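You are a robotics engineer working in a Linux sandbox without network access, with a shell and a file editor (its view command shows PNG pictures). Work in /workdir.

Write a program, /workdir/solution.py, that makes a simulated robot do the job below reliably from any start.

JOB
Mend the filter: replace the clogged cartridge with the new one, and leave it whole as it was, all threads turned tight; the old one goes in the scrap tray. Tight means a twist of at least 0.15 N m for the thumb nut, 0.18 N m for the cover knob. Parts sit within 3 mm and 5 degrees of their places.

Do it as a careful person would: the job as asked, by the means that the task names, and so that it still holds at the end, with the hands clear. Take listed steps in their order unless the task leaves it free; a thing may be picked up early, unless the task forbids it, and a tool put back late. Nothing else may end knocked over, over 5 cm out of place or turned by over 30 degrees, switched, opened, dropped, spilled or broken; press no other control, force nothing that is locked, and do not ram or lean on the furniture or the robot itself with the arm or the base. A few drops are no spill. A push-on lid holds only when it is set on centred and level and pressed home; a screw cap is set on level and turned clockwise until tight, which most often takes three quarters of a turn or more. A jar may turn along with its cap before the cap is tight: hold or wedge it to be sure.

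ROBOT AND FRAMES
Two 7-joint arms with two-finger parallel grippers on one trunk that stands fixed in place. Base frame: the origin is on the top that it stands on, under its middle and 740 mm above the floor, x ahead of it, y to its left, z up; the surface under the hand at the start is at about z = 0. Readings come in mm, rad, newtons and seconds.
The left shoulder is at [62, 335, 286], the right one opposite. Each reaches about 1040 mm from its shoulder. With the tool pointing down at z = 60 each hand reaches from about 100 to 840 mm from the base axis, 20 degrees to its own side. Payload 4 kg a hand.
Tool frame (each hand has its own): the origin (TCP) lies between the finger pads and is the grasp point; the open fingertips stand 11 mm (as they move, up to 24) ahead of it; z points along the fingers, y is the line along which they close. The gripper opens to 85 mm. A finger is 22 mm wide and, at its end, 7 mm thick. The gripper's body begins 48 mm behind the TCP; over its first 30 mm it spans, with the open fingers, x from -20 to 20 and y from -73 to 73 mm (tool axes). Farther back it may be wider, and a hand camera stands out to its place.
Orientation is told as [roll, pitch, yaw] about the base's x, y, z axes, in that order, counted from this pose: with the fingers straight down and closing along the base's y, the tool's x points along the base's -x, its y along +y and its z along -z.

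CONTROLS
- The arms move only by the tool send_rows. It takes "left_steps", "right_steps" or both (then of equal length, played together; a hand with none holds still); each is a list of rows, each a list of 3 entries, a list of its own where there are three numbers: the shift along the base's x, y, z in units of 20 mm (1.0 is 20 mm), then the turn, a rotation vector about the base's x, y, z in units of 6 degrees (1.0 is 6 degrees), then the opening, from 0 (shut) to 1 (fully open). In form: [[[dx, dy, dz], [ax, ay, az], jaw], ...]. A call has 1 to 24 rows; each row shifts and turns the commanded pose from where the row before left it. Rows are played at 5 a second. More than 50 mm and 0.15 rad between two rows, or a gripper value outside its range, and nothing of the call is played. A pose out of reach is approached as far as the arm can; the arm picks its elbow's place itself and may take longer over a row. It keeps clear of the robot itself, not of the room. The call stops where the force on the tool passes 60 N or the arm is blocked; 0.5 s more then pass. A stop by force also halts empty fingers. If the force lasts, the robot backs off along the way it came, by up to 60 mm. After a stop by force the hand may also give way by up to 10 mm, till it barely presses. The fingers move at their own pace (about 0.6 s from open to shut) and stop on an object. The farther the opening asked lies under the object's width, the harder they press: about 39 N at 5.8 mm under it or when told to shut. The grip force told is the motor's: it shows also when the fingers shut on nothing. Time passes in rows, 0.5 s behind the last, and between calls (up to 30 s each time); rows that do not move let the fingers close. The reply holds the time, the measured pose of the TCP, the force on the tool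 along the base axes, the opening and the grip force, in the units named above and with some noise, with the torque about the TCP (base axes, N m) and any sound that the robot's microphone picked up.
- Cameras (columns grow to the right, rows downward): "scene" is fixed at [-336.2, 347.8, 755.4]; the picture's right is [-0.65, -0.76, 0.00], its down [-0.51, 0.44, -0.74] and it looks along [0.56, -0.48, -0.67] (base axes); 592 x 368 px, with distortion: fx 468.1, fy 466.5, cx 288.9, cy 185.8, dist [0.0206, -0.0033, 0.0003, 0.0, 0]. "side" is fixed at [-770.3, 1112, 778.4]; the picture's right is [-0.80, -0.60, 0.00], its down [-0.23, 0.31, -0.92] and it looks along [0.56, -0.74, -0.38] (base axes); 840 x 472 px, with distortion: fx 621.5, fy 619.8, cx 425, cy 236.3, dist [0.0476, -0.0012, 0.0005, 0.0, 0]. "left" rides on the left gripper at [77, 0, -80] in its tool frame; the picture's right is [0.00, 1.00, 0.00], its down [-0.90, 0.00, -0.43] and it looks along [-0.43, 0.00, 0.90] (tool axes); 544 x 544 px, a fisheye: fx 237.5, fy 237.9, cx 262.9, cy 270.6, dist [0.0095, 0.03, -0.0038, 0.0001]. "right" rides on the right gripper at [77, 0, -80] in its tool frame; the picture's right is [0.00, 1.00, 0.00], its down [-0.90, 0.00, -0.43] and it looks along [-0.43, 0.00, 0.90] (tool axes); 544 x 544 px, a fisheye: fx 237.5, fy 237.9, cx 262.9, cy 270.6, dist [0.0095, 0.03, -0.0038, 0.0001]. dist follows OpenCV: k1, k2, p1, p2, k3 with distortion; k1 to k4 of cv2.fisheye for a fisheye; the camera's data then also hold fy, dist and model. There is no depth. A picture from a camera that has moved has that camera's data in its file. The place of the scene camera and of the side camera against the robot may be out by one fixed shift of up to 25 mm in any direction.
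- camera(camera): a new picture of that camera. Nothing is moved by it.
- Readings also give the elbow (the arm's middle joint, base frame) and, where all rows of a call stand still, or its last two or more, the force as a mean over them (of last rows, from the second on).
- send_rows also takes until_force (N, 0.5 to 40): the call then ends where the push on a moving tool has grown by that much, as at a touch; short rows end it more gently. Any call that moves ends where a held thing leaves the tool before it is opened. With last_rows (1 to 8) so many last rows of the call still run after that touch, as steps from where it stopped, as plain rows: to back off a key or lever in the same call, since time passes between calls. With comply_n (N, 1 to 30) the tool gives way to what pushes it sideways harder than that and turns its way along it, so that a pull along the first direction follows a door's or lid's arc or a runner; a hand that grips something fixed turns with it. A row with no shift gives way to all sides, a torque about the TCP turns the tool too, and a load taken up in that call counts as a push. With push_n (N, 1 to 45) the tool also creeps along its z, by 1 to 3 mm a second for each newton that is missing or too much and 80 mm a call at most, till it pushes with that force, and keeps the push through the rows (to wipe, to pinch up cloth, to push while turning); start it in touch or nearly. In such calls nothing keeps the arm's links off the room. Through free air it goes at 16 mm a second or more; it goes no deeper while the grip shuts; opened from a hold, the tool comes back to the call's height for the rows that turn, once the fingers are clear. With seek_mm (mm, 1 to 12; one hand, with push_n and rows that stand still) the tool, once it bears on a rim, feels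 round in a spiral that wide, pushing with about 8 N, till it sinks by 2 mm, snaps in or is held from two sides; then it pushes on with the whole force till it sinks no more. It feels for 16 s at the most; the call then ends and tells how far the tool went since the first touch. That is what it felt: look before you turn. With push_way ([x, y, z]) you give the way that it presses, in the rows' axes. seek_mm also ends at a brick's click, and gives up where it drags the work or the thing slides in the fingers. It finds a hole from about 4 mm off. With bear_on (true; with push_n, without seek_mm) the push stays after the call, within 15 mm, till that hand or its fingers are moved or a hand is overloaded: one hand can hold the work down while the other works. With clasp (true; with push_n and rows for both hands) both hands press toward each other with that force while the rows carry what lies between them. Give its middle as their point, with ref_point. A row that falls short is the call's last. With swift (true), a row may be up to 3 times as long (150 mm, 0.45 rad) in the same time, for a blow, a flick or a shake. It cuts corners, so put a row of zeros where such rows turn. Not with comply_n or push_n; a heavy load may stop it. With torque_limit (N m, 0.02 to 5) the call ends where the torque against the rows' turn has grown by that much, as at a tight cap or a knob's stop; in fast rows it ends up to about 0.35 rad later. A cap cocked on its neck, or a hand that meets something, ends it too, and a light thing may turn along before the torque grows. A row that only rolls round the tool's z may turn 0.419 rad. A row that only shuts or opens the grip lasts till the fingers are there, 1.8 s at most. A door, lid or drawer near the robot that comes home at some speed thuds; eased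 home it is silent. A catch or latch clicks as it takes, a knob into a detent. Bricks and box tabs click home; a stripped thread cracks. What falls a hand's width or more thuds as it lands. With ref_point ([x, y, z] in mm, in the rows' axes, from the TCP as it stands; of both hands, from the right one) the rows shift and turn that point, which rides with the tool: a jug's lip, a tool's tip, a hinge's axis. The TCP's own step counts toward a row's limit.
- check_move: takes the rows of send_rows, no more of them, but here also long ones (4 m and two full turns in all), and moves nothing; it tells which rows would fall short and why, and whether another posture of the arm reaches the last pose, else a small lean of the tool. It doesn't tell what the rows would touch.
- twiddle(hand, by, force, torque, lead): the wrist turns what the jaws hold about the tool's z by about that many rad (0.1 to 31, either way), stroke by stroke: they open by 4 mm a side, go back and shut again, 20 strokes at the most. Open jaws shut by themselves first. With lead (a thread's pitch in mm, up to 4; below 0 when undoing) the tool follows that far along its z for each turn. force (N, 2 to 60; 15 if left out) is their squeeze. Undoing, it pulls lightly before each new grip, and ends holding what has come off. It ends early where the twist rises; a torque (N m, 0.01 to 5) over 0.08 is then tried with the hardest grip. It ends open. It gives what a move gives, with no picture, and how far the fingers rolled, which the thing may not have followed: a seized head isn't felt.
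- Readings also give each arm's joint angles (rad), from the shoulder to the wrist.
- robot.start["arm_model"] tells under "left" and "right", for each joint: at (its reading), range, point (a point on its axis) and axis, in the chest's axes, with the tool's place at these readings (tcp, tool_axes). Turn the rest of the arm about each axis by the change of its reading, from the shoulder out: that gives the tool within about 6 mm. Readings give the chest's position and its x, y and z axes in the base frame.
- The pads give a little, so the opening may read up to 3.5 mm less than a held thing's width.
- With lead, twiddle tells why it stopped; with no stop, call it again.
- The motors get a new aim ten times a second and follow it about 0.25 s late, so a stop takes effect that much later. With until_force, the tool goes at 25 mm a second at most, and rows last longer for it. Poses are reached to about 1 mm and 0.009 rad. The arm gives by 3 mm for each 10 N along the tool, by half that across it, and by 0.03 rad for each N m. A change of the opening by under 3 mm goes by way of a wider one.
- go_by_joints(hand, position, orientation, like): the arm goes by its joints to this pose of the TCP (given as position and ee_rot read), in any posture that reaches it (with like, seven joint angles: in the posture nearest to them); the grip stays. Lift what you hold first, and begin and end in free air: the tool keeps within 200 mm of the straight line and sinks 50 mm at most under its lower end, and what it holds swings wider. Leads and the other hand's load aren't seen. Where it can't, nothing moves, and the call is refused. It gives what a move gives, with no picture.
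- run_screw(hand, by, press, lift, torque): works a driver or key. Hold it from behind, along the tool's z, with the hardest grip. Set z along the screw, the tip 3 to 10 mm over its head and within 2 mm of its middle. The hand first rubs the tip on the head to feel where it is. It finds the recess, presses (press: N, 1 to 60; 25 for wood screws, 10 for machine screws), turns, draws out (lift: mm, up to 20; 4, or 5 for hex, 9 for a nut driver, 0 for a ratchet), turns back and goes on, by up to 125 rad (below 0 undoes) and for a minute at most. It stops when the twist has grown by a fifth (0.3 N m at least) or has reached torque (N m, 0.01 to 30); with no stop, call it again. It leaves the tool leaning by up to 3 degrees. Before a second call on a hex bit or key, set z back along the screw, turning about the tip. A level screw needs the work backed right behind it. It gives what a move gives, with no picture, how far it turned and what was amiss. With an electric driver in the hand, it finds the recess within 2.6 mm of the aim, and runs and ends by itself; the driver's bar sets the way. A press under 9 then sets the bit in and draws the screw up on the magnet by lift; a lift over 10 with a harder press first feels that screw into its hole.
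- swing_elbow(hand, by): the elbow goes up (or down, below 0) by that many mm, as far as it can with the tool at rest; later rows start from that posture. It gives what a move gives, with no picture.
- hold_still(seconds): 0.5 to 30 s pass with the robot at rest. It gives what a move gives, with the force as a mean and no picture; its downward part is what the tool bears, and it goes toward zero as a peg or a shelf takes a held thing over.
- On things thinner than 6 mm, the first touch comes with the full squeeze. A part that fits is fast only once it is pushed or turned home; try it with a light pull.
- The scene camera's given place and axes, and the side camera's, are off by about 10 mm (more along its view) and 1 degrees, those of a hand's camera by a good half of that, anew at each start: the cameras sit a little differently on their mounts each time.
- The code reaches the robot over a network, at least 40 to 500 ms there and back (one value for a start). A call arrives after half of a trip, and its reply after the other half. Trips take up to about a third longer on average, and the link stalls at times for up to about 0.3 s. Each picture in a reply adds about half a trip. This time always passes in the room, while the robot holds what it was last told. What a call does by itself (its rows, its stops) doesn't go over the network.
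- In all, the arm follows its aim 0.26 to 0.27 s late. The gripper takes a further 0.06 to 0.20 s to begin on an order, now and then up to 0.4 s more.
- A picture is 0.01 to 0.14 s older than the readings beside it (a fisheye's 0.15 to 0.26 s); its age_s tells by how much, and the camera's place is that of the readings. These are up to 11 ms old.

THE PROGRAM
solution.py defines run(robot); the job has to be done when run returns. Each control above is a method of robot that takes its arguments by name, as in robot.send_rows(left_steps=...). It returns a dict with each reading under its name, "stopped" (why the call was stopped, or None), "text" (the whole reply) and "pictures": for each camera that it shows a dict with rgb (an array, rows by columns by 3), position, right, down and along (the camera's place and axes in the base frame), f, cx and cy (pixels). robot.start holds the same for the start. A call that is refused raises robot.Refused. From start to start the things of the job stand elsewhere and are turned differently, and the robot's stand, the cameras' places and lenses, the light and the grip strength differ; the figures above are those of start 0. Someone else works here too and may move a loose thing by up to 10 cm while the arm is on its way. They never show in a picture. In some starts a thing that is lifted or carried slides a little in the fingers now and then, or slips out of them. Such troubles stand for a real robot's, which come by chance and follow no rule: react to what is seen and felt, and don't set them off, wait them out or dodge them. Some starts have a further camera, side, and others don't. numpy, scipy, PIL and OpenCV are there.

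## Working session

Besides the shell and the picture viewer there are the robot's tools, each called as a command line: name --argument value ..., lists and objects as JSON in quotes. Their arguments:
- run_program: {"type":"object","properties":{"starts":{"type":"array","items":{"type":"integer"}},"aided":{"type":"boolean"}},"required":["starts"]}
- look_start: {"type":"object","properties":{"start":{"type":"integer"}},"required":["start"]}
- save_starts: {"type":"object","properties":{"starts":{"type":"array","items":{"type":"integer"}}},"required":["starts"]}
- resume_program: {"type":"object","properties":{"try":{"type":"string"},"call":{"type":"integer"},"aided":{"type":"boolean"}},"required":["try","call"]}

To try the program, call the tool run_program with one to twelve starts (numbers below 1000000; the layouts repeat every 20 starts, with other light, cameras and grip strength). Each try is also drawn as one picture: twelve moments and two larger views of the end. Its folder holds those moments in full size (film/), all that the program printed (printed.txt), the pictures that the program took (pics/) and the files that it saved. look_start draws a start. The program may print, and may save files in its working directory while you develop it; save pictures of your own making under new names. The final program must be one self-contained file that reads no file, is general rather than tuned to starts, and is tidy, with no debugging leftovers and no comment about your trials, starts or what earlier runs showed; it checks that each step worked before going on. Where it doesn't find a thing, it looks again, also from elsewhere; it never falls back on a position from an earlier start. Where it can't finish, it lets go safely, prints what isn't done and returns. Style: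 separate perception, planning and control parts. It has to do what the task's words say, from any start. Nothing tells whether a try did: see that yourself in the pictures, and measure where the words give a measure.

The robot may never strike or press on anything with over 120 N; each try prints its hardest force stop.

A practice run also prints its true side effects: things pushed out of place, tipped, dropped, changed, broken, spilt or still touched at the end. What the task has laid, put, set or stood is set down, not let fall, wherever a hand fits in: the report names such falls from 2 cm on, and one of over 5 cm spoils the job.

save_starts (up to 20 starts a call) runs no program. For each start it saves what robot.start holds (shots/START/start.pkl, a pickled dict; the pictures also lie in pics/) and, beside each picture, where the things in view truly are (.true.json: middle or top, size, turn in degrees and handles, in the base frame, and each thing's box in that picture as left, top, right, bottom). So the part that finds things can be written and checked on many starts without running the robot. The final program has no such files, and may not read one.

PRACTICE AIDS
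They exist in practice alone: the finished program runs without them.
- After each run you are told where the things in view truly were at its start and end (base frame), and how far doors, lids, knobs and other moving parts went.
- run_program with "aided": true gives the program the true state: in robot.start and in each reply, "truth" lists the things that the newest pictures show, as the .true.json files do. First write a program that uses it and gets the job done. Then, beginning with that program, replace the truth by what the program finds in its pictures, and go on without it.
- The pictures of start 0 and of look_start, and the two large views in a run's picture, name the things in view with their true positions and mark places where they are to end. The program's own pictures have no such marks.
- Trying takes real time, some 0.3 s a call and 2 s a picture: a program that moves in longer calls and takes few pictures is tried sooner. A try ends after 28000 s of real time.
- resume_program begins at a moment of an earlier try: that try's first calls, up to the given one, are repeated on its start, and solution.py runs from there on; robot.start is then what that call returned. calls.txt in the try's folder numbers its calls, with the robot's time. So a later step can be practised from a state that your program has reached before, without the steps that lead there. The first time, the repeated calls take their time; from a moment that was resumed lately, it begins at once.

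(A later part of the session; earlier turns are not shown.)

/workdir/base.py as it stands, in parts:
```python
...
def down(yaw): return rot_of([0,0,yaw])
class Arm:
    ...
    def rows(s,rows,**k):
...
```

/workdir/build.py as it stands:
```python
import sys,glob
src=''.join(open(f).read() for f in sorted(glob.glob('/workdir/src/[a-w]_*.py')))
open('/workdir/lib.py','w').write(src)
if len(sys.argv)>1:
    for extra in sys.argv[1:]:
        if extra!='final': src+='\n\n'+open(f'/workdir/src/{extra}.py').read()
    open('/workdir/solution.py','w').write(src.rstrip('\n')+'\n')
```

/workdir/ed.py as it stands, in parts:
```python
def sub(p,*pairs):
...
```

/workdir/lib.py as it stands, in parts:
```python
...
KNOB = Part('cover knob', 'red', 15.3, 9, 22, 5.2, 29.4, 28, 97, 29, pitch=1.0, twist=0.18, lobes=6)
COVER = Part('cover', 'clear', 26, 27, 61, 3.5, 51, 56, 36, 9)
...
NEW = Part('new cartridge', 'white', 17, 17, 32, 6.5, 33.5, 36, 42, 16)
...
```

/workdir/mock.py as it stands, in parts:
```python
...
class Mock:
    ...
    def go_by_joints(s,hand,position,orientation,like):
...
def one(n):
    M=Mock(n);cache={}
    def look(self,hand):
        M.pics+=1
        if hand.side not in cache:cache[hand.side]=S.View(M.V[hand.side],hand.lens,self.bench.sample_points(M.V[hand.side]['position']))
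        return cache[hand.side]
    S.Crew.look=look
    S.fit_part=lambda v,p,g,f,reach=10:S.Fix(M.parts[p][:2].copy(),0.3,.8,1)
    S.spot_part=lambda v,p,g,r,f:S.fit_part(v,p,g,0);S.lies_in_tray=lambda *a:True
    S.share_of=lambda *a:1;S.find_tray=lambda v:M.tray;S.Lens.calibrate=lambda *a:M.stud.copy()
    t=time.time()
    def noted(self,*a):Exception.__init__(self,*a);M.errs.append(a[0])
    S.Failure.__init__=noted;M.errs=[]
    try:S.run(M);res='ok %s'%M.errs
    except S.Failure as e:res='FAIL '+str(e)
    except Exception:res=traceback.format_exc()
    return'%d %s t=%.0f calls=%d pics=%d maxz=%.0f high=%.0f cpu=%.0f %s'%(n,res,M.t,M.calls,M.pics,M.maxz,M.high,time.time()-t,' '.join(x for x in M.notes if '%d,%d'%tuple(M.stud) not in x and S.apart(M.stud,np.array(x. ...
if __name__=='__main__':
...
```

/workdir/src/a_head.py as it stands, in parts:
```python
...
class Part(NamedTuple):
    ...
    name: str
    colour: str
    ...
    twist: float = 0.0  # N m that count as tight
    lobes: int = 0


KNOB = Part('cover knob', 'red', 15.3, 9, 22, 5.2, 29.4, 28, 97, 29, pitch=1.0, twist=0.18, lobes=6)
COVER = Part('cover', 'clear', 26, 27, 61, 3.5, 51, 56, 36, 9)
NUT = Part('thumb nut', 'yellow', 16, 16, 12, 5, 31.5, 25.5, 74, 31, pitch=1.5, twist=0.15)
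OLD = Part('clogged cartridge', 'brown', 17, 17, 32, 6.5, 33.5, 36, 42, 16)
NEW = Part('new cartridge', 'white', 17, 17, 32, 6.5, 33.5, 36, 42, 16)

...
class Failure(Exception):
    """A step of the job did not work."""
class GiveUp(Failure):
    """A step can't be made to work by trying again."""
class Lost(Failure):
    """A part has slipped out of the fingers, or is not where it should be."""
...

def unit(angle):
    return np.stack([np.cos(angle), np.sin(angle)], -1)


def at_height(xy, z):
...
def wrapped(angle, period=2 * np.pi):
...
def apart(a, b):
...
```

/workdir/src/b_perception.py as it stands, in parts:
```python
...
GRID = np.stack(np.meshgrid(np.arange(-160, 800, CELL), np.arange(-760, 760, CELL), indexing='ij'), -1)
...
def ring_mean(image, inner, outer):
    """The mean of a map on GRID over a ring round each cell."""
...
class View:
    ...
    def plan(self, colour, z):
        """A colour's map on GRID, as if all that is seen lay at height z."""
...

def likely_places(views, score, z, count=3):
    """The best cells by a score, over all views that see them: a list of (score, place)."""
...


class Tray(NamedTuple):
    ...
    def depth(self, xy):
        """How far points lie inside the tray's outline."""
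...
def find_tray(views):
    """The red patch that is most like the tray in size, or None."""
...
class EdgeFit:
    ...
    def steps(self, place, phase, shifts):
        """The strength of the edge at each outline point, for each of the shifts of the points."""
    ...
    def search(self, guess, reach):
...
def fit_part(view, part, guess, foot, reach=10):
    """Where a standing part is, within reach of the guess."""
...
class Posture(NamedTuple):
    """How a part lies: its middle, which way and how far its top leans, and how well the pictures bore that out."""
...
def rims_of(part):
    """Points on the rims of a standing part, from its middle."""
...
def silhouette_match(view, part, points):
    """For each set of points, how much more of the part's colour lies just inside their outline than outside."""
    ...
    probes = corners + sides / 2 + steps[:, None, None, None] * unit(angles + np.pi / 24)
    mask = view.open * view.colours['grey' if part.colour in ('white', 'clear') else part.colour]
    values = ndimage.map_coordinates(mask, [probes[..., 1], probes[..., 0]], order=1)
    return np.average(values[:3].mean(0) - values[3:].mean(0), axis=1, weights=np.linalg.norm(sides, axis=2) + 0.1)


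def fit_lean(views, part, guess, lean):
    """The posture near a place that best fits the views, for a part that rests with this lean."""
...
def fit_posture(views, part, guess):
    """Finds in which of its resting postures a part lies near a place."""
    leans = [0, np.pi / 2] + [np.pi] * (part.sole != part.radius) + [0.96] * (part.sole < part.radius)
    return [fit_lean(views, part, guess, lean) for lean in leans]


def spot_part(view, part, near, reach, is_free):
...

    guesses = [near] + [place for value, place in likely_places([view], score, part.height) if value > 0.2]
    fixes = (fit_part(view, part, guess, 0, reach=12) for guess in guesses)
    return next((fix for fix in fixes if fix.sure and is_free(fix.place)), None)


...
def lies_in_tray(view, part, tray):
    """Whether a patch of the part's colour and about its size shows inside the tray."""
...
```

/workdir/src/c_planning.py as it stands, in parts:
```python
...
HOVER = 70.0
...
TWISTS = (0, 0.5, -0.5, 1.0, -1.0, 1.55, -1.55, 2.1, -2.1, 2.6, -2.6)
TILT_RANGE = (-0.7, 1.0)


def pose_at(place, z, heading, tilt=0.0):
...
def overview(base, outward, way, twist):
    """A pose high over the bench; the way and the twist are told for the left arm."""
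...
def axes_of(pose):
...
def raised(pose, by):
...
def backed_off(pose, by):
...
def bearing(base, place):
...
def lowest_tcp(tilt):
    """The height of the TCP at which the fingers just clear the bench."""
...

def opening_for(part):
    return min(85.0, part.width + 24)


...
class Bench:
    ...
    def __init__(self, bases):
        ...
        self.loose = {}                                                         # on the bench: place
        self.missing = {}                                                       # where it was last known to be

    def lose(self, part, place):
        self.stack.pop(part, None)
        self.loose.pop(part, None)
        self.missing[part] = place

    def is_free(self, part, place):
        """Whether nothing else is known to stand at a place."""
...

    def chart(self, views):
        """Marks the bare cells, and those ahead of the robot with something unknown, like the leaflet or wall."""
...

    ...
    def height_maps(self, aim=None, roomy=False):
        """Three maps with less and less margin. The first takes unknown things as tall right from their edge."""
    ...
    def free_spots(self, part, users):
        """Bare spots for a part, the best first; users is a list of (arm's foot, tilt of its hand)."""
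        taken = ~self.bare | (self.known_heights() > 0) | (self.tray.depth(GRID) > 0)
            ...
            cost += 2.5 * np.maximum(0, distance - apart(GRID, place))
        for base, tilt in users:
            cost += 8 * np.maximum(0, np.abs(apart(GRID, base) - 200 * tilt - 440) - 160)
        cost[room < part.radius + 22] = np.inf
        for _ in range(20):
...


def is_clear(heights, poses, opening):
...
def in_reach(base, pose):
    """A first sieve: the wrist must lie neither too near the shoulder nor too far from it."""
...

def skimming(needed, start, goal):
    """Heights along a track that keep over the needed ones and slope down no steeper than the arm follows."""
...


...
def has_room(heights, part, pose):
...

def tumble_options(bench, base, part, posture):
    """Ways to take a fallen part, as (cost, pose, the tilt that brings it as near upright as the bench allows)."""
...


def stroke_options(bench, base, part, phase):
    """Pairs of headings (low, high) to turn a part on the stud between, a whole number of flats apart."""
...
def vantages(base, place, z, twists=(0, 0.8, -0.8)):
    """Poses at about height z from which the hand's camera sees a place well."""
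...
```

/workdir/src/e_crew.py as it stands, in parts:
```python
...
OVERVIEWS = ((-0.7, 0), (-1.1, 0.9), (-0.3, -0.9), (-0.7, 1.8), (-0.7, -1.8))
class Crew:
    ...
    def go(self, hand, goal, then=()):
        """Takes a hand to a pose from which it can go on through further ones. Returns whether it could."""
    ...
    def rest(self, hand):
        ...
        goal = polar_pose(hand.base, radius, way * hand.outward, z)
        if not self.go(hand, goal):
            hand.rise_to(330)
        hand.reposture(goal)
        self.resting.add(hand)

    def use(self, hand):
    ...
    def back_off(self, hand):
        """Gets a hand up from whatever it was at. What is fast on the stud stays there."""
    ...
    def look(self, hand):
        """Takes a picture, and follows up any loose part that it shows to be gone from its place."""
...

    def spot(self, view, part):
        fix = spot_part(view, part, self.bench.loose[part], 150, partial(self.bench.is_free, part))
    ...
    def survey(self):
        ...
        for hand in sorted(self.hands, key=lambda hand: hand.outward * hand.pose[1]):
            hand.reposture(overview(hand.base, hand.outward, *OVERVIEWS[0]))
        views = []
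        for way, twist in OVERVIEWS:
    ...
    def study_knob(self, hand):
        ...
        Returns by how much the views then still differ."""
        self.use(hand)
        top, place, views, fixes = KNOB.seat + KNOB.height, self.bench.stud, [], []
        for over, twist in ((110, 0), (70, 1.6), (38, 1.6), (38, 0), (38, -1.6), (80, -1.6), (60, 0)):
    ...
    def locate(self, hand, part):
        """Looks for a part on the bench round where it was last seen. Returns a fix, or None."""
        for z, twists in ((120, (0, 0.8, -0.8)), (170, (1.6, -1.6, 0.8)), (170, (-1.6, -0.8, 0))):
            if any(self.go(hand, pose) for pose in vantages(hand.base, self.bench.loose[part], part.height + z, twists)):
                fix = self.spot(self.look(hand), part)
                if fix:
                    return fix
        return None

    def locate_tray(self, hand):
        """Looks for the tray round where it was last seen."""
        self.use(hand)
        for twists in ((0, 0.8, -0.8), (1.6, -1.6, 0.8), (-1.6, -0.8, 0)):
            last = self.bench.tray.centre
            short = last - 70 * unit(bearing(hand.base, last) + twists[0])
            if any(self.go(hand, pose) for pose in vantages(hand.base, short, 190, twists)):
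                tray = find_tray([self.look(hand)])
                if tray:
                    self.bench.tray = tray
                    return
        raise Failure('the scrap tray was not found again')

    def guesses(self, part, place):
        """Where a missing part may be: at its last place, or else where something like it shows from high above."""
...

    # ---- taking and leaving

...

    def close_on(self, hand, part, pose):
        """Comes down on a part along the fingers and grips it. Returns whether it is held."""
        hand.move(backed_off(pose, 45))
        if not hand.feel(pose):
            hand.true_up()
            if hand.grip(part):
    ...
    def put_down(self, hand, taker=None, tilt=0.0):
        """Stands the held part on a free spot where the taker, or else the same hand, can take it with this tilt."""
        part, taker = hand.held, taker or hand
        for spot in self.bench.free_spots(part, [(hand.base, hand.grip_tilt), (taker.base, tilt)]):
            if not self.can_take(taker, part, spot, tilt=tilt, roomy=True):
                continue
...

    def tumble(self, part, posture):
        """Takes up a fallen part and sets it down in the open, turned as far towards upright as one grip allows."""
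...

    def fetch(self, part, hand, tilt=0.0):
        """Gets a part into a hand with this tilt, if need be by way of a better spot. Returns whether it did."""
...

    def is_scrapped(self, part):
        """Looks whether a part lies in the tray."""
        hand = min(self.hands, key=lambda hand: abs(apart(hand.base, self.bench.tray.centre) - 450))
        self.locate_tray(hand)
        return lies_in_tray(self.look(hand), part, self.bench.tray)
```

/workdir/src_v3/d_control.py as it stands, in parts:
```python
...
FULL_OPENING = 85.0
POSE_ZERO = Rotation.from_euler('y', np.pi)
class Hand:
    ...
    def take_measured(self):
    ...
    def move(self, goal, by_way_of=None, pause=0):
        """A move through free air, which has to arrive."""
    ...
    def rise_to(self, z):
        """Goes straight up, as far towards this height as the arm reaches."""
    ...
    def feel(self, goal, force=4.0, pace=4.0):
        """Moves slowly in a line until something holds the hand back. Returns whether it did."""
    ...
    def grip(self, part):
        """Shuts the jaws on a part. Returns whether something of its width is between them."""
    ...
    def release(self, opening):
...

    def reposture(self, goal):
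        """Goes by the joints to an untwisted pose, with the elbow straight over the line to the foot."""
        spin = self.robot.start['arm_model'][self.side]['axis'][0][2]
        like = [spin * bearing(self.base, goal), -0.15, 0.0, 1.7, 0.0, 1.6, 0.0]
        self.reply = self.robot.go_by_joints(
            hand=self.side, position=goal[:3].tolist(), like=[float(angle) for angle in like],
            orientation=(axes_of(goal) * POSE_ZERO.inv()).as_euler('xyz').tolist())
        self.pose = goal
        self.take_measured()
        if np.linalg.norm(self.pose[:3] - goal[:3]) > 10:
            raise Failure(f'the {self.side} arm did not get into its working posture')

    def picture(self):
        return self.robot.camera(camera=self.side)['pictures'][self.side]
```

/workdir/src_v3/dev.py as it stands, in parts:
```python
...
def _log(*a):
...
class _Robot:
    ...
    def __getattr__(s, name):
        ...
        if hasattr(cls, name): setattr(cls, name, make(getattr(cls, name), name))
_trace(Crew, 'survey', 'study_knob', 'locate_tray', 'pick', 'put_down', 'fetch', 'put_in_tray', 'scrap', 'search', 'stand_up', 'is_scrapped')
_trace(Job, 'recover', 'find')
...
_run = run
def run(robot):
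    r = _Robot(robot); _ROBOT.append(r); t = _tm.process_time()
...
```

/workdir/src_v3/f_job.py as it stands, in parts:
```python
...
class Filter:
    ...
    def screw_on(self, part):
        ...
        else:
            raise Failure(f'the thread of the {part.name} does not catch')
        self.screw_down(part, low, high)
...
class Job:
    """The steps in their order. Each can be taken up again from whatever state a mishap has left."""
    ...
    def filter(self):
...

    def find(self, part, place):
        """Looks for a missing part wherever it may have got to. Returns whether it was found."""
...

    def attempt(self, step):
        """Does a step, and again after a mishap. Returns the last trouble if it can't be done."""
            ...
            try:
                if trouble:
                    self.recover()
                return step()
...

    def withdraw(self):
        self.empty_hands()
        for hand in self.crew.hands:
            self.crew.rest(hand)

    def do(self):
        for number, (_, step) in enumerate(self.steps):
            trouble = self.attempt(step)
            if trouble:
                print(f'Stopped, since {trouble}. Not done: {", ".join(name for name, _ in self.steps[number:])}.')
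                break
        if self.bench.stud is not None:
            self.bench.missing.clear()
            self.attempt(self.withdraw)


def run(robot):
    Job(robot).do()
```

```bash
cd /workdir && python3 - <<'E'
from ed import sub
sub('a_head.py',
("""def unit(angle):""","""class NoThread(Failure):
    \"\"\"A part doesn't take the stud's thread, as when it is upside down.\"\"\"


def unit(angle):"""),
("""    lobes: int = 0

""","""    lobes: int = 0

    @property
    def hue(self):
        \"\"\"The colour that all its sides have in common.\"\"\"
        return 'grey' if self.colour in ('white', 'clear') else self.colour

"""))
sub('b_perception.py',
("""    mask = view.open * view.colours['grey' if part.colour in ('white', 'clear') else part.colour]
    values = ndimage.map_coordinates(mask, [probes[..., 1], probes[..., 0]], order=1)
""","""    values = ndimage.map_coordinates(view.open * view.colours[part.hue], [probes[..., 1], probes[..., 0]], order=1)
"""),
("""    return [fit_lean(views, part, guess, lean) for lean in leans]
""","""    return max((fit_lean(views, part, guess, lean) for lean in leans), key=lambda posture: posture.match)
"""),
("""    guesses = [near] + [place""","""    def is_good(fix):
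        rims = rims_of(part) + at_height(fix.place, part.height / 2)
        return fix.sure and is_free(fix.place) and silhouette_match(view, part, rims[None])[0] > 0.2

    guesses = [near] + [place"""),
("""    fixes = (fit_part(view, part, guess, 0, reach=12) for guess in guesses)
    return next((fix for fix in fixes if fix.sure and is_free(fix.place)), None)
""","""    return next(filter(is_good, (fit_part(view, part, guess, 0, reach=12) for guess in guesses)), None)
"""),
("""def likely_places(""","""def patch_score(view, part):
    \"\"\"How much each cell looks like the part on the bench, however it lies.\"\"\"
    colour = view.plan(part.hue, part.height / 2)
    return ring_mean(colour, 0, part.radius - 2) * (1 - ring_mean(colour, 2 * part.radius, 2 * part.radius + 12)) ** 2


def likely_places("""))
sub('c_planning.py',
("TILT_RANGE = (-0.7, 1.0)\n","QUARTER = np.pi / 2\nSWING = (-0.65, -0.65 + QUARTER)     # the tilts between which the hand keeps clear of the bench\n"),
("""def opening_for(part):""","""def cradle_pose(centre, heading, tilt):
    \"\"\"Where the hand takes a part by its middle, so that it can turn it over.\"\"\"
    return pose_at(centre[:2] - 10 * np.sin(tilt) * unit(heading), max(centre[2] + 12, lowest_tcp(tilt)), heading, tilt)


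def holding_pose(centre, offset, heading, tilt):
    \"\"\"The pose that brings a point, told in the tool's axes, to the centre.\"\"\"
    pose = np.r_[centre, heading, tilt]
    return pose - np.r_[axes_of(pose).apply(offset), 0, 0]


def opening_for(part):"""),
("""        self.missing = {}                                                       # where it was last known to be
""","""        self.missing = {}                                                       # where it was last known to be
        self.fallen = set()                                                     # may have landed upside down
"""),
(("    def is_free(self","    def chart("),'''    def is_free(self, part, places):
        """Whether nothing else is known to stand at these places."""
        others = [apart(places, spot) > 25 for other, spot in self.loose.items() if other is not part]
        return np.all([apart(places, self.stud) > 40, *others], 0)

'''),
('''        """Bare spots for a part, the best first; users is a list of (arm's foot, tilt of its hand)."""''',
 '''        """Bare spots for a part, the best first; users is a list of (arm's foot, least and most distance from it)."""'''),
("""        for base, tilt in users:
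            cost += 8 * np.maximum(0, np.abs(apart(GRID, base) - 200 * tilt - 440) - 160)
""","""        for base, least, most in users:
            cost += 8 * np.abs(apart(GRID, base) - np.clip(apart(GRID, base), least, most))
"""),
("""def skimming(""","""def easy_reach(base, tilt):
    \"\"\"An arm's foot, and the distances from it between which the hand works well with this tilt.\"\"\"
    return base, 280 + 200 * tilt, 600 + 200 * tilt


def skimming("""),
(("def tumble_options(","def stroke_options("),'''def fallen_grip_options(bench, base, part, posture):
    """Poses at which the hand can take a fallen part across its axis, each with its cost."""
    centre, way = posture.centre, bearing(base, posture.centre)
    if np.sin(posture.lean) > 0.1:
        twists = product(wrapped(posture.way - way + np.array([0, np.pi])), (0, 0.35, -0.35))
    else:
        twists = product(TWISTS, [0])
    felt_out = (apart(GRID, centre) < 45) & (apart(GRID, bench.stud) > 22)
    maps = [np.where(felt_out, 0, heights) for heights in bench.height_maps(aim=centre)]
    for (twist, skew), tilt in product(twists, (0.0, -0.35, 0.35, -0.65)):
        pose = cradle_pose(centre, way + twist + skew, tilt)
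        tightness = next((rank for rank, heights in enumerate(maps) if has_room(heights, part, pose)), None)
        if tightness is not None and in_reach(base, pose) and in_reach(base, backed_off(pose, HOVER)):
            yield tightness + 3 * abs(skew) + abs(tilt) + abs(twist) * (0.2 + abs(tilt)), pose


def turning_options(bench, base, part):
    """Free spots and headings at which the hand can swing through all its tilts, with the poses at the ends."""
    heights = bench.height_maps()[1]
    for spot, twist in product(bench.free_spots(part, [(base, 500, 525)]), (0, 0.4, -0.4, 0.8, -0.8)):
        heading = bearing(base, spot) + twist
        poses = [cradle_pose(at_height(spot, part.height / 2), heading, tilt) for tilt in np.linspace(*SWING, 3)]
        if all(in_reach(base, pose) and has_room(heights, part, pose) for pose in poses):
            yield spot, heading, [backed_off(poses[0], 45), *poses, backed_off(poses[-1], 45)]


'''))
sub('d_control.py',
(('    def reposture(','    def picture('),'''    def reposture(self, goal):
        """Goes by the joints to an untwisted pose, with the elbow straight over the line to the foot.
        Returns whether it got there."""
        spin = self.robot.start['arm_model'][self.side]['axis'][0][2]
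        like = [spin * bearing(self.base, goal), -0.15, 0.0, 1.7, 0.0, 1.6, 0.0]
        try:
            self.reply = self.robot.go_by_joints(
                hand=self.side, position=goal[:3].tolist(), like=[float(angle) for angle in like],
                orientation=(axes_of(goal) * POSE_ZERO.inv()).as_euler('xyz').tolist())
        except self.robot.Refused:
            return False
        self.pose = goal
        self.take_measured()
        return np.linalg.norm(self.pose[:3] - goal[:3]) < 10

'''))
sub('e_crew.py',
("""        if not self.go(hand, goal):
            hand.rise_to(330)
        hand.reposture(goal)
        self.resting.add(hand)
""","""        arrived = self.go(hand, goal)
        if not arrived:
            hand.rise_to(330)
        if not (hand.reposture(goal) or arrived):
            raise Failure(f'the {hand.side} arm does not get out of the way')
        self.resting.add(hand)
"""),
("""            hand.reposture(overview(hand.base, hand.outward, *OVERVIEWS[0]))
""","""            if not hand.reposture(overview(hand.base, hand.outward, *OVERVIEWS[0])):
                raise Failure(f'the {hand.side} arm does not get into its working posture')
"""),
("""    def spot(self, view, part):""","""    def view_from(self, hand, poses):
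        \"\"\"A view from the first of these poses that the hand can get to, or None.\"\"\"
        self.use(hand)
        heights = self.bench.height_maps()[1]
        arrived = any(is_clear(heights, [pose], hand.opening) and self.go(hand, pose) for pose in poses)
        return self.look(hand) if arrived else None

    def hand_for(self, place):
        return min(self.hands, key=lambda hand: abs(apart(hand.base, place) - 450) + 80 * (hand in self.resting))

    def spot(self, view, part):"""),
("""            if any(self.go(hand, pose) for pose in vantages(hand.base, self.bench.loose[part], part.height + z, twists)):
                fix = self.spot(self.look(hand), part)
                if fix:
                    return fix
""","""            view = self.view_from(hand, vantages(hand.base, self.bench.loose[part], part.height + z, twists))
            fix = view and self.spot(view, part)
            if fix:
                return fix
"""),
(("""        self.use(hand)
        for twists in ((0, 0.8, -0.8), (1.6""","    # ---- taking and leaving"),'''        for twists in ((0, 0.8, -0.8), (1.6, -1.6, 0.8), (-1.6, -0.8, 0)):
            last = self.bench.tray.centre
            short = last - 70 * unit(bearing(hand.base, last) + twists[0])
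            view = self.view_from(hand, vantages(hand.base, short, 190, twists))
            tray = view and find_tray([view])
            if tray:
                self.bench.tray = tray
                return view
        raise Failure('the scrap tray was not found again')

'''),
('''    def close_on(self, hand, part, pose):
        """Comes down on a part along the fingers and grips it. Returns whether it is held."""
        hand.move(backed_off(pose, 45))
        if not hand.feel(pose):
''','''    def close_on(self, hand, part, pose, short=0.0):
        """Comes down on a part along the fingers, or at most so far short, and grips it. Returns whether it is held."""
        hand.move(backed_off(pose, 45))
        if not hand.feel(pose) or hand.pose[2] < pose[2] + short:
'''),
("""        for spot in self.bench.free_spots(part, [(hand.base, hand.grip_tilt), (taker.base, tilt)]):
""","""        for spot in self.bench.free_spots(part, [easy_reach(hand.base, hand.grip_tilt), easy_reach(taker.base, tilt)]):
"""),
(("    def tumble(self","    def fetch("),""),
(("    def is_scrapped(",None),'''    def is_scrapped(self, part):
        """Looks whether a part lies in the tray."""
        view = self.locate_tray(self.hand_for(self.bench.tray.centre))
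        return lies_in_tray(view, part, self.bench.tray)


class Rescue:
    """Finds a part that has got away, and stands it up if it has fallen over."""

    def __init__(self, crew, part):
        self.crew, self.bench, self.part = crew, crew.bench, part

    def do(self, place, flip=False):
        """Returns whether the part was found. With flip, it is turned over although it seems to stand upright."""
        for _ in range(5):
            posture = next(filter(None, map(self.examine, self.guesses(place))), None)
            if not posture:
                return False
            self.bench.loose[self.part] = posture.centre[:2]
            if not posture.lean and not flip:
                return True
            self.bench.fallen.add(self.part)
            self.stand_up(posture._replace(lean=posture.lean or np.pi))
            place, flip = self.bench.loose.pop(self.part), False
        raise Failure(f'the {self.part.name} does not stay upright')

    def guesses(self, place):
        """Where something like the part shows from over its last place, and then from high over the bench."""
        def score(view):
            return patch_score(view, self.part) * self.bench.is_free(self.part, GRID)

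        nearest, views, tried = self.crew.hand_for(place), [], []
        tours = [[(nearest, vantages(nearest.base, place, 240))],
                 *([(hand, [overview(hand.base, hand.outward, *angles)]) for angles in OVERVIEWS[:3]]
                   for hand in sorted(self.crew.hands, key=lambda hand: hand is not nearest))]
        for tour in tours:
            views += filter(None, (self.crew.view_from(hand, poses) for hand, poses in tour))
            for likeness, guess in likely_places(views, score, self.part.height / 2) if views else ():
                if likeness > 0.15 and all(apart(guess, other) > 20 for other in tried):
                    tried.append(guess)
                    yield guess

    def examine(self, place):
        """Looks at a place from three sides. Returns how the part lies there, or None."""
        hand, views = self.crew.hand_for(place), []
        hand.opening = FULL_OPENING
        for twists in ((1.9, 1.3, 0.7), (0, 0.5, -0.5), (-1.9, -1.3, -0.7)):
            beyond = place + 40 * unit(bearing(hand.base, place) + twists[0])
            views.append(self.crew.view_from(hand, vantages(hand.base, beyond, self.part.height + 95, twists)))
        posture = any(views) and fit_posture(list(filter(None, views)), self.part, place)
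        return posture if posture and posture.match > 0.4 and self.bench.is_free(self.part, posture.centre) else None

    def stand_up(self, posture):
        """Takes the part up as it lies and turns it upright in the open."""
        crew, part = self.crew, self.part
        grips = [(cost + 0.5 * (hand in crew.resting), hand, pose)
                 for hand in crew.hands if any(turning_options(self.bench, hand.base, part))
                 for cost, pose in fallen_grip_options(self.bench, hand.base, part, posture)]
        for _, hand, pose in sorted(grips, key=lambda grip: grip[0])[:12]:
            crew.use(hand)
            hand.opening = opening_for(part)
            if crew.go(hand, backed_off(pose, HOVER), then=[pose]):
                if crew.close_on(hand, part, pose, short=10):
                    lean = np.copysign(posture.lean, np.cos(posture.way - pose[3]))
                    self.turn_over(hand, posture.centre, pose[4] + lean)
                return
        raise GiveUp(f'the {part.name} lies where no hand gets at it')

    def turn_over(self, hand, centre, upright):
        """Sets the part just gripped down, and tips it on by quarter turns with a new grip for each. Upright is the
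        tilt that would stand it up with the present grip."""
        part, offset = self.part, hand.axes.inv().apply(centre - hand.pose[:3])
        del self.bench.loose[part]
        hand.move(backed_off(hand.pose, 45))
        spot, heading = self.carry_into_the_open(hand)
        quarters = round((upright - np.mean(SWING)) / QUARTER)
        first, last = SWING if quarters > 0 else SWING[::-1]
        tilt = upright - quarters * QUARTER
        for left in range(abs(quarters), -1, -1):
            centre = at_height(spot, part.radius if left % 2 else part.height / 2)
            pose = holding_pose(centre, offset, heading, tilt)
            hand.move(raised(pose, 28), pause=2)
            hand.feel(raised(pose, -10), pace=2)
            hand.release(part.width + 12)
            if left:
                hand.move(raised(hand.pose, 5))
                hand.move(cradle_pose(centre, heading, first), pause=2)
                if not hand.grip(part):
                    raise Lost(part, spot)
                offset, tilt = hand.axes.inv().apply(centre - hand.pose[:3]), last
                hand.move(raised(hand.pose, 28))
        self.bench.loose[part] = spot
        hand.move(backed_off(hand.pose, 45))
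        hand.move(pose_at(spot, part.height + 100, heading))

    def carry_into_the_open(self, hand):
        for spot, heading, swing in turning_options(self.bench, hand.base, self.part):
            if self.crew.go(hand, pose_at(spot, 80, heading), then=swing):
                return spot, heading
        raise Failure(f'there is no room to turn the {self.part.name} over')

'''))
sub('f_job.py',
("raise Failure(f'the thread of the {part.name} does not catch')","raise NoThread(f'the thread of the {part.name} does not catch')"),
(("    def find(self, part","    def attempt("),'''    def find(self, part, place, flip):
        """Looks for a missing part wherever it may have got to. Returns whether it was found."""
        return (apart(place, self.bench.stud) < 60 and self.filter.search(part)
                or part is OLD and self.bench.tray.depth(place) > -60 and self.crew.is_scrapped(part)
                or Rescue(self.crew, part).do(place, flip))

    def empty_hands(self):
        """Backs off and stands a held part on the bench, where it is to be looked over and gripped anew."""
        for hand in self.crew.hands:
            self.crew.back_off(hand)
            part = hand.held
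            if part:
                self.crew.put_down(hand)
                self.bench.missing[part] = self.bench.loose[part]

    def recover(self, trouble):
        """Only its thread tells which way up the nut is, so it is turned over if that fails after a fall."""
        self.empty_hands()
        for part, place in list(self.bench.missing.items()):
            flip = isinstance(trouble, NoThread) and part is NUT and part in self.bench.fallen
            if not self.find(part, self.bench.loose.pop(part, place), flip):
                raise GiveUp(f'the {part.name} is nowhere to be found')
            del self.bench.missing[part]

'''),
("self.recover()","self.recover(trouble)"),
(("    def withdraw(","def run("),'''    def withdraw(self):
        self.empty_hands()
        for hand in self.crew.hands:
            self.crew.rest(hand)

    def let_go(self):
        """The last resort: lowers what a hand holds till it bears on something, and leaves it there."""
        for hand in self.crew.hands:
            if hand.held:
                hand.feel(pose_at(hand.pose, 15, *hand.pose[3:]))
                hand.release(FULL_OPENING)
                hand.rise_to(300)

    def do(self):
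        for number, (_, step) in enumerate(self.steps):
            trouble = self.attempt(step)
            if trouble:
                print(f'Stopped, since {trouble}. Not done: {", ".join(name for name, _ in self.steps[number:])}.')
                break
        if self.bench.stud is not None and self.attempt(self.withdraw, mend=False):
            self.attempt(self.let_go, mend=False)


'''),
("""    def attempt(self, step):""","""    def attempt(self, step, mend=True):"""),
("""                if trouble:
                    self.recover(trouble)""","""                if trouble and mend:
                    self.recover(trouble)"""))
sub('c_planning.py',("""        self.missing[part] = place
""","""        self.missing[part] = place
        self.fallen.add(part)
"""))
E
sed -i "s/_trace(Crew, 'survey', 'study_knob', 'locate_tray', 'pick', 'put_down', 'fetch', 'put_in_tray', 'scrap', 'search', 'stand_up', 'is_scrapped')/_trace(Crew, 'survey', 'study_knob', 'locate_tray', 'pick', 'put_down', 'fetch', 'put_in_tray', 'scrap', 'is_scrapped')\n_trace(Rescue, 'do', 'examine', 'stand_up', 'turn_over', 'carry_into_the_open')/" src/dev.py
python3 build.py && cat > t13.py <<'E'
import sys,numpy as np,mock,lib as S
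from multiprocessing import Pool
def run(robot):
    job=S.Job(robot);crew=job.crew;out=[]
    for name,step in job.steps[:4]: assert not job.attempt(step)
    for part in (S.KNOB,S.COVER):
        for h in crew.hands:
            o=list(S.turning_options(crew.bench,h.base,part))
            out.append('%s %s%s:%d'%(part.name[-4:],h.side[0],'*'*(h is crew.worker),len(o))+(' (%d,%d %.1f)'%(*o[0][0],o[0][1]-S.bearing(h.base,o[0][0])) if o else ''))
    for step in job.steps[4:]: assert not job.attempt(step[1])
    robot.notes=out
S.run=run
if __name__=='__main__':
    with Pool(2,maxtasksperchild=1) as P:
        for r in P.imap(mock.one,[int(x) for x in sys.argv[1:]]):print(r[:300],flush=True)
E
sed -i "s/' '.join(x for x in M.notes if '%d,%d'%tuple(M.stud) not in x and/' '.join(x for x in M.notes if '@' not in x or '%d,%d'%tuple(M.stud) not in x and/" mock.py
OMP_NUM_THREADS=1 timeout 570 python3 t13.py $(seq 20 39)
```

```text
20 ok [] t=819 calls=429 pics=36 maxz=125 high=9 cpu=26 knob l*:5 (540,188 0.8) knob r:23 (316,100 0.4) over l*:6 (540,188 0.0) over r:28 (316,100 0.4)
21 ok [] t=811 calls=426 pics=36 maxz=125 high=8 cpu=24 knob l:47 (560,376 0.4) knob r*:8 (-56,176 0.8) over l:58 (560,376 0.0) over r*:8 (28,168 0.8)
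22 ok [] t=845 calls=436 pics=39 maxz=210 high=12 cpu=23 knob l:42 (368,-64 0.4) knob r*:26 (540,-188 0.0) over l:51 (368,-64 0.0) over r*:33 (40,172 0.8)
23 ok [] t=819 calls=423 pics=36 maxz=125 high=7 cpu=23 knob l*:16 (444,8 0.8) knob r:59 (432,8 0.0) over l*:21 (444,8 0.8) over r:70 (432,8 0.0)
24 ok [] t=802 calls=421 pics=36 maxz=125 high=9 cpu=22 knob l:34 (560,360 0.0) knob r*:12 (0,168 0.8) over l:63 (560,360 0.0) over r*:11 (40,172 0.8)
25 ok [] t=801 calls=419 pics=36 maxz=125 high=10 cpu=21 knob l*:7 (524,144 0.0) knob r:6 (376,60 0.8) over l*:9 (524,144 0.0) over r:8 (376,60 0.8)
26 ok [] t=808 calls=418 pics=36 maxz=125 high=10 cpu=22 knob l:33 (524,520 0.0) knob r*:6 (-68,176 0.8) over l:42 (524,520 0.0) over r*:10 (-8,204 0.8)
27 ok [] t=843 calls=434 pics=39 maxz=217 high=16 cpu=25 knob l:50 (548,220 0.0) knob r*:6 (24,168 0.8) over l:55 (548,220 0.0) over r*:8 (24,168 0.8)
28 ok [] t=845 calls=443 pics=39 maxz=174 high=14 cpu=27 knob l:1 (68,-172 -0.8) knob r*:3 (372,88 0.4) over l:2 (148,-164 0.0) over r*:10 (340,112 0.4)
29 ok [] t=835 calls=440 pics=39 maxz=125 high=10 cpu=28 knob l:9 (252,-172 -0.4) knob r*:2 (-104,160 -0.4) over l:19 (252,-132 0.0) over r*:2 (-96,180 -0.4)
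30 ok [] t=803 calls=420 pics=36 maxz=125 high=12 cpu=25 knob l:7 (156,-164 0.0) knob r*:6 (544,-192 0.4) over l:10 (196,-152 0.0) over r*:10 (544,-192 0.4)
31 ok [] t=823 calls=426 pics=36 maxz=186 high=10 cpu=28 knob l:24 (560,308 0.0) knob r*:4 (-56,176 0.8) over l:51 (560,308 0.0) over r*:7 (4,200 0.8)
32 ok [] t=795 calls=418 pics=36 maxz=125 high=7 cpu=25 knob l*:18 (352,-76 -0.8) knob r:25 (368,64 0.4) over l*:18 (352,-76 -0.8) over r:49 (368,64 0.0)
33 ok [] t=809 calls=426 pics=36 maxz=125 high=10 cpu=28 knob l:42 (544,456 0.0) knob r*:6 (-48,172 0.8) over l:49 (544,456 0.0) over r*:5 (-124,148 -0.4)
34 ok [] t=848 calls=443 pics=39 maxz=125 high=11 cpu=28 knob l:4 (280,-120 -0.8) knob r*:15 (560,-344 0.0) over l:5 (280,-120 0.4) over r*:19 (560,-344 0.0)
35 ok [] t=847 calls=439 pics=39 maxz=189 high=18 cpu=30 knob l:39 (560,348 0.0) knob r*:3 (-8,204 0.8) over l:62 (560,348 0.0) over r*:4 (28,184 0.8)
36 ok [] t=817 calls=422 pics=36 maxz=189 high=13 cpu=27 knob l*:7 (-76,-176 -0.8) knob r:33 (556,-396 0.0) over l*:9 (4,-168 -0.8) over r:46 (264,128 0.0)
37 ok [] t=811 calls=426 pics=36 maxz=125 high=10 cpu=26 knob l:12 (552,420 0.4) knob r*:6 (-124,160 -0.4) over l:42 (552,420 0.0) over r*:8 (-8,200 0.8)
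38 ok [] t=816 calls=426 pics=36 maxz=125 high=13 cpu=25 knob l*:2 (-24,-200 -0.8) knob r:11 (560,-356 -0.8) over l*:2 (-24,-200 -0.8) over r:14 (560,-356 -0.8)
39 ok [] t=804 calls=423 pics=36 maxz=125 high=7 cpu=26 knob l:49 (560,392 -0.8) knob r*:5 (-64,180 0.8) over l:77 (560,288 0.0) over r*:9 (16,168 0.8)
```

```bash
cd /workdir && python3 - <<'E'
from ed import sub
sub('c_planning.py',
("        if all(in_reach(base, pose) and has_room(heights, part, pose) for pose in poses):\n","        if spot[0] > 140 and all(in_reach(base, pose) and has_room(heights, part, pose) for pose in poses):\n"))
sub('e_crew.py',
("""        grips = [(cost + 0.5 * (hand in crew.resting), hand, pose)
                 for hand in crew.hands if any(turning_options(self.bench, hand.base, part))
                 for cost, pose in fallen_grip_options(self.bench, hand.base, part, posture)]
""","""        room = {hand: len(list(turning_options(self.bench, hand.base, part))) for hand in crew.hands}
        grips = [(cost + 3 / room[hand] + 0.3 * (hand in crew.resting), hand, pose) for hand in crew.hands if room[hand]
                 for cost, pose in fallen_grip_options(self.bench, hand.base, part, posture)]
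"""))
E
cat > src/x2.py <<'E'
import os as _os, re as _re
_SEED = int(_re.findall(r'start(\d+)', _os.getcwd())[-1]) if 'start' in _os.getcwd() else None
def _run(robot):
    seed = _SEED if _SEED is not None else int(abs(robot.start['left_position'][0]) * 10)
    _log('# SEED', seed, _os.getcwd())
    rng = np.random.default_rng(seed)
    job = Job(robot); crew = job.crew
    def sabotage(part, lean, step):
        done = []
        def run():
            if not done:
                done.append(1)
                _log('# SABOTAGE', part.name, lean)
                hand = crew.hand_for(crew.bench.loose[part]); crew.use(hand)
                place = crew.locate(hand, part).place
                way = bearing(hand.base, place) + np.pi * rng.integers(2)
                r = Rescue(crew, part)
                post = Posture(at_height(place, part.height / 2), way, lean, 1)
                r.stand_up(post)
                _log('# SABOTAGED')
                raise Lost(part, crew.bench.loose[part])
            return step()
        return run
    plans = [[(NUT, np.pi), (KNOB, np.pi / 2)], [(NEW, np.pi / 2), (COVER, np.pi)], [(NUT, np.pi / 2), (KNOB, np.pi)], [(COVER, np.pi / 2), (KNOB, 0.96)]]
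    for part, lean in plans[seed % 4]:
        i = 5 + (NEW, NUT, COVER, KNOB).index(part)
        job.steps[i] = (job.steps[i][0], sabotage(part, lean, job.steps[i][1]))
    job.do()
E
cat > src/x3.py <<'E'
def _run(robot):
    rng = np.random.default_rng(int(abs(robot.start['left_position'][0]) * 10 + np.asarray(robot.start['pictures']['left']['rgb']).sum()))
    job = Job(robot); drops = []
    plain = robot.__getattr__('send_rows')
    def send_rows(**k):
        key = next(x for x in k if x.endswith('_steps')); rows = k[key]
        hand = next(h for h in job.crew.hands if h.side == key[:-6])
        path = np.linalg.norm(np.array([r[0] for r in rows]), axis=1)
        free = hand.held and hand.held not in job.bench.stack and len(k) == 1 and path.sum() > 0.5
        if free and len(drops) < 4 and drops.count(hand.held) < 2 and rng.random() < 0.035 * (path > 0).sum():
            n = rng.integers((path > 0).sum())
            drops.append(hand.held); _log('# DROP', hand.held.name)
            out = rows[:n] + [[r[0], r[1], (hand.held.width + 10) / 85] for r in rows[n:n + 3]]
            plain(**{key: out}); plain(**{key: [[[0, 0, 0], [0, 0, 0], out[-1][2]]] * 3})
            r = dict(plain(**{key: [[[0, 0, 0], [0, 0, 0], rows[0][2]]]})); r['stopped'] = 'dropped'
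            return r
        return plain(**k)
    robot.send_rows = send_rows
    job.do()
E
python3 build.py dev x2 && python3 -c "import solution"
```

```text
(no output)
```

run_program --starts '[64,65,66,67,68,69,70,71]' --aided true

```text
start 64: the program ran to its end; ended at 1618 s after 846 calls; force stops 0; side effects: none; picture: runs/024_start64/film.png
truly, at the start (base frame, mm): new cartridge middle [124.0, 190.0, 16.0], turned 108.0 degrees; filter cover middle [297.0, 240.0, 67.0], turned -135.0 degrees; thumb nut middle [297.0, 240.0, 80.0], turned -135.0 degrees; cover knob middle [297.0, 240.0, 108.0], turned -135.0 degrees; clogged cartridge middle [297.0, 240.0, 58.0], turned -135.0 degrees; vac scrap top [391.0, 473.0, 4.0], turned -127.0 degrees; filter leaflet middle [539.0, 102.0, 133.0], turned -155.0 degrees; scrap tray middle [391.0, 473.0, 18.0], turned -127.0 degrees
truly, at the end (base frame, mm): new cartridge middle [298.0, 240.0, 58.0], turned 144.0 degrees; filter cover middle [298.0, 240.0, 66.0], turned -135.0 degrees; thumb nut middle [297.0, 240.0, 80.0], turned -155.0 degrees; cover knob middle [297.0, 240.0, 108.0], turned 57.0 degrees; clogged cartridge middle [391.0, 474.0, 20.0], turned 30.0 degrees; vac scrap top [391.0, 473.0, 4.0], turned -127.0 degrees
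returned at t=1618 calls=846 pics=80 cpu=75; 326:the thumb nut was lost; 398:the thread of the thumb nut does not catch; 639:the cover knob was lost

start 65: the program ran to its end; ended at 1256 s after 644 calls; force stops 0; side effects: none; picture: runs/024_start65/film.png
truly, at the start (base frame, mm): new cartridge middle [81.0, -201.0, 16.0], turned 129.0 degrees; filter cover middle [190.0, -70.0, 67.0], turned -90.0 degrees; thumb nut middle [190.0, -70.0, 80.0], turned -90.0 degrees; cover knob middle [190.0, -70.0, 108.0], turned -90.0 degrees; clogged cartridge middle [190.0, -70.0, 58.0], turned -90.0 degrees; vac scrap top [261.0, 150.0, 4.0], turned -55.0 degrees; filter leaflet middle [551.0, -196.0, 133.0], turned -101.0 degrees; scrap tray middle [261.0, 150.0, 18.0], turned -55.0 degrees
truly, at the end (base frame, mm): new cartridge middle [190.0, -69.0, 58.0], turned -46.0 degrees; filter cover middle [190.0, -71.0, 67.0], turned 28.0 degrees; thumb nut middle [190.0, -70.0, 80.0], turned 138.0 degrees; cover knob middle [190.0, -70.0, 108.0], turned 100.0 degrees; clogged cartridge middle [261.0, 150.0, 20.0], turned -180.0 degrees; vac scrap top [261.0, 150.0, 4.0], turned -55.0 degrees; scrap tray middle [261.0, 150.0, 18.0], turned -55.0 degrees
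returned at t=1256 calls=644 pics=61 cpu=54; 274:the left hand did not get where it was sent (stopped in row 13 (left hand): the arm was blocked (forearm on something outside); the commanded pose is now the measured one); 297:the new cartridge was lost; 476:the cover was lost

start 66: the program ran to its end; ended at 634 s after 299 calls; force stops 0; side effects: none; picture: runs/024_start66/film.png
truly, at the start (base frame, mm): new cartridge middle [77.0, 215.0, 16.0], turned -95.0 degrees; filter cover middle [297.0, 240.0, 67.0], turned -135.0 degrees; thumb nut middle [297.0, 240.0, 80.0], turned -135.0 degrees; cover knob middle [297.0, 240.0, 108.0], turned -135.0 degrees; clogged cartridge middle [297.0, 240.0, 58.0], turned -135.0 degrees; vac scrap top [509.0, 373.0, 4.0], turned -158.0 degrees; filter leaflet middle [367.0, 36.0, 133.0], turned -130.0 degrees; scrap tray middle [509.0, 373.0, 18.0], turned -158.0 degrees
truly, at the end (base frame, mm): new cartridge middle [296.0, 241.0, 58.0], turned 4.0 degrees; filter cover middle [140.0, 100.0, 31.0], turned -155.0 degrees; thumb nut middle [188.0, 255.0, 6.0], turned -117.0 degrees; cover knob middle [188.0, 170.0, 11.0], turned -14.0 degrees; clogged cartridge middle [509.0, 372.0, 20.0], turned 137.0 degrees; vac scrap top [509.0, 373.0, 4.0], turned -158.0 degrees
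Stopped, since the thumb nut lies where no hand gets at it. Not done: put on the thumb nut, put on the cover, put on the cover knob.
returned at t=634 calls=299 pics=29 cpu=25; 294:the thumb nut lies where no hand gets at it

start 67: the program ran to its end; ended at 1228 s after 724 calls; force stops 0; side effects: none; picture: runs/024_start67/film.png
truly, at the start (base frame, mm): new cartridge middle [-4.0, 267.0, 16.0], turned 165.0 degrees; filter cover middle [226.0, 170.0, 67.0], turned -135.0 degrees; thumb nut middle [226.0, 170.0, 80.0], turned -135.0 degrees; cover knob middle [226.0, 170.0, 108.0], turned -135.0 degrees; clogged cartridge middle [226.0, 170.0, 58.0], turned -135.0 degrees; vac scrap top [362.0, 274.0, 4.0], turned -105.0 degrees; filter leaflet middle [435.0, -104.0, 133.0], turned -145.0 degrees; scrap tray middle [362.0, 274.0, 18.0], turned -105.0 degrees
truly, at the end (base frame, mm): new cartridge middle [227.0, 169.0, 58.0], turned -61.0 degrees; filter cover middle [226.0, 170.0, 67.0], turned -20.0 degrees; thumb nut middle [226.0, 170.0, 80.0], turned 93.0 degrees; cover knob middle [226.0, 170.0, 108.0], turned -174.0 degrees; clogged cartridge middle [364.0, 272.0, 20.0], turned 160.0 degrees; vac scrap top [362.0, 274.0, 4.0], turned -105.0 degrees; filter leaflet middle [435.0, -104.0, 133.0], turned -145.0 degrees
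returned at t=1228 calls=724 pics=63 cpu=58; 422:the cover was lost; 556:the cover knob was lost

start 68: the program ran to its end; ended at 1409 s after 727 calls; force stops 0; side effects: none; picture: runs/024_start68/film.png
truly, at the start (base frame, mm): new cartridge middle [32.0, -86.0, 16.0], turned 107.0 degrees; filter cover middle [190.0, 30.0, 67.0], turned -90.0 degrees; thumb nut middle [190.0, 30.0, 80.0], turned -90.0 degrees; cover knob middle [190.0, 30.0, 108.0], turned -90.0 degrees; clogged cartridge middle [190.0, 30.0, 58.0], turned -90.0 degrees; vac scrap top [251.0, 268.0, 4.0], turned -95.0 degrees; filter leaflet middle [545.0, -45.0, 133.0], turned -108.0 degrees; thread sealant tin middle [605.0, 490.0, 38.0], turned -76.0 degrees; scrap tray middle [251.0, 268.0, 18.0], turned -95.0 degrees
truly, at the end (base frame, mm): new cartridge middle [189.0, 30.0, 58.0], turned 123.0 degrees; filter cover middle [190.0, 29.0, 67.0], turned -73.0 degrees; thumb nut middle [190.0, 30.0, 80.0], turned 126.0 degrees; cover knob middle [190.0, 30.0, 108.0], turned 125.0 degrees; clogged cartridge middle [252.0, 267.0, 20.0], turned -177.0 degrees; vac scrap top [251.0, 268.0, 4.0], turned -95.0 degrees
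returned at t=1408 calls=727 pics=66 cpu=59; 335:the thumb nut was lost; 382:the thread of the thumb nut does not catch; 578:the cover knob was lost

start 69: the program ran to its end; ended at 1262 s after 766 calls; force stops 0; side effects: none; picture: runs/024_start69/film.png
truly, at the start (base frame, mm): new cartridge middle [131.0, -133.0, 16.0], turned -48.0 degrees; filter cover middle [140.0, 130.0, 67.0], turned -90.0 degrees; thumb nut middle [140.0, 130.0, 80.0], turned -90.0 degrees; cover knob middle [140.0, 130.0, 108.0], turned -90.0 degrees; clogged cartridge middle [140.0, 130.0, 58.0], turned -90.0 degrees; vac scrap top [210.0, 371.0, 4.0], turned -94.0 degrees; filter leaflet middle [462.0, 24.0, 133.0], turned -75.0 degrees; thread sealant tin middle [555.0, 590.0, 38.0], turned -76.0 degrees; scrap tray middle [210.0, 371.0, 18.0], turned -94.0 degrees
truly, at the end (base frame, mm): new cartridge middle [140.0, 129.0, 58.0], turned -76.0 degrees; filter cover middle [140.0, 129.0, 66.0], turned 178.0 degrees; thumb nut middle [140.0, 130.0, 80.0], turned 139.0 degrees; cover knob middle [140.0, 130.0, 108.0], turned 130.0 degrees; clogged cartridge middle [210.0, 371.0, 20.0], turned -149.0 degrees; vac scrap top [210.0, 371.0, 4.0], turned -94.0 degrees
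returned at t=1262 calls=766 pics=56 cpu=55; 295:the new cartridge was lost; 346:the left hand did not get where it was sent (out of reach); 519:the cover was lost

start 70: the program ran to its end; ended at 1327 s after 677 calls; force stops 0; side effects: none; picture: runs/024_start70/film.png
truly, at the start (base frame, mm): new cartridge middle [299.0, 73.0, 16.0], turned 175.0 degrees; filter cover middle [190.0, 80.0, 67.0], turned -90.0 degrees; thumb nut middle [190.0, 80.0, 80.0], turned -90.0 degrees; cover knob middle [190.0, 80.0, 108.0], turned -90.0 degrees; clogged cartridge middle [190.0, 80.0, 58.0], turned -90.0 degrees; vac scrap top [192.0, 317.0, 4.0], turned -74.0 degrees; filter leaflet middle [506.0, 145.0, 133.0], turned -70.0 degrees; thread sealant tin middle [605.0, 540.0, 38.0], turned -76.0 degrees; scrap tray middle [192.0, 317.0, 18.0], turned -74.0 degrees
truly, at the end (base frame, mm): new cartridge middle [191.0, 80.0, 58.0], turned -144.0 degrees; filter cover middle [189.0, 80.0, 67.0], turned -63.0 degrees; thumb nut middle [190.0, 80.0, 80.0], turned 121.0 degrees; cover knob middle [190.0, 80.0, 108.0], turned 133.0 degrees; clogged cartridge middle [192.0, 316.0, 20.0], turned -141.0 degrees; vac scrap top [192.0, 317.0, 4.0], turned -74.0 degrees
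returned at t=1327 calls=677 pics=58 cpu=55; 301:the thumb nut was lost; 501:the cover knob was lost

start 71: the program ran to its end; ended at 1337 s after 716 calls; force stops 0; side effects: none; picture: runs/024_start71/film.png
truly, at the start (base frame, mm): new cartridge middle [222.0, 115.0, 16.0], turned -136.0 degrees; filter cover middle [297.0, 240.0, 67.0], turned -135.0 degrees; thumb nut middle [297.0, 240.0, 80.0], turned -135.0 degrees; cover knob middle [297.0, 240.0, 108.0], turned -135.0 degrees; clogged cartridge middle [297.0, 240.0, 58.0], turned -135.0 degrees; vac scrap top [444.0, 461.0, 4.0], turned -114.0 degrees; filter leaflet middle [459.0, -34.0, 133.0], turned -124.0 degrees; scrap tray middle [444.0, 461.0, 18.0], turned -114.0 degrees
truly, at the end (base frame, mm): new cartridge middle [297.0, 240.0, 58.0], turned 163.0 degrees; filter cover middle [297.0, 241.0, 66.0], turned -56.0 degrees; thumb nut middle [297.0, 240.0, 80.0], turned -140.0 degrees; cover knob middle [297.0, 240.0, 108.0], turned -3.0 degrees; clogged cartridge middle [442.0, 461.0, 20.0], turned 54.0 degrees; vac scrap top [444.0, 461.0, 4.0], turned -114.0 degrees
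returned at t=1337 calls=716 pics=60 cpu=56; 404:the cover was lost; 539:the cover knob was lost
```

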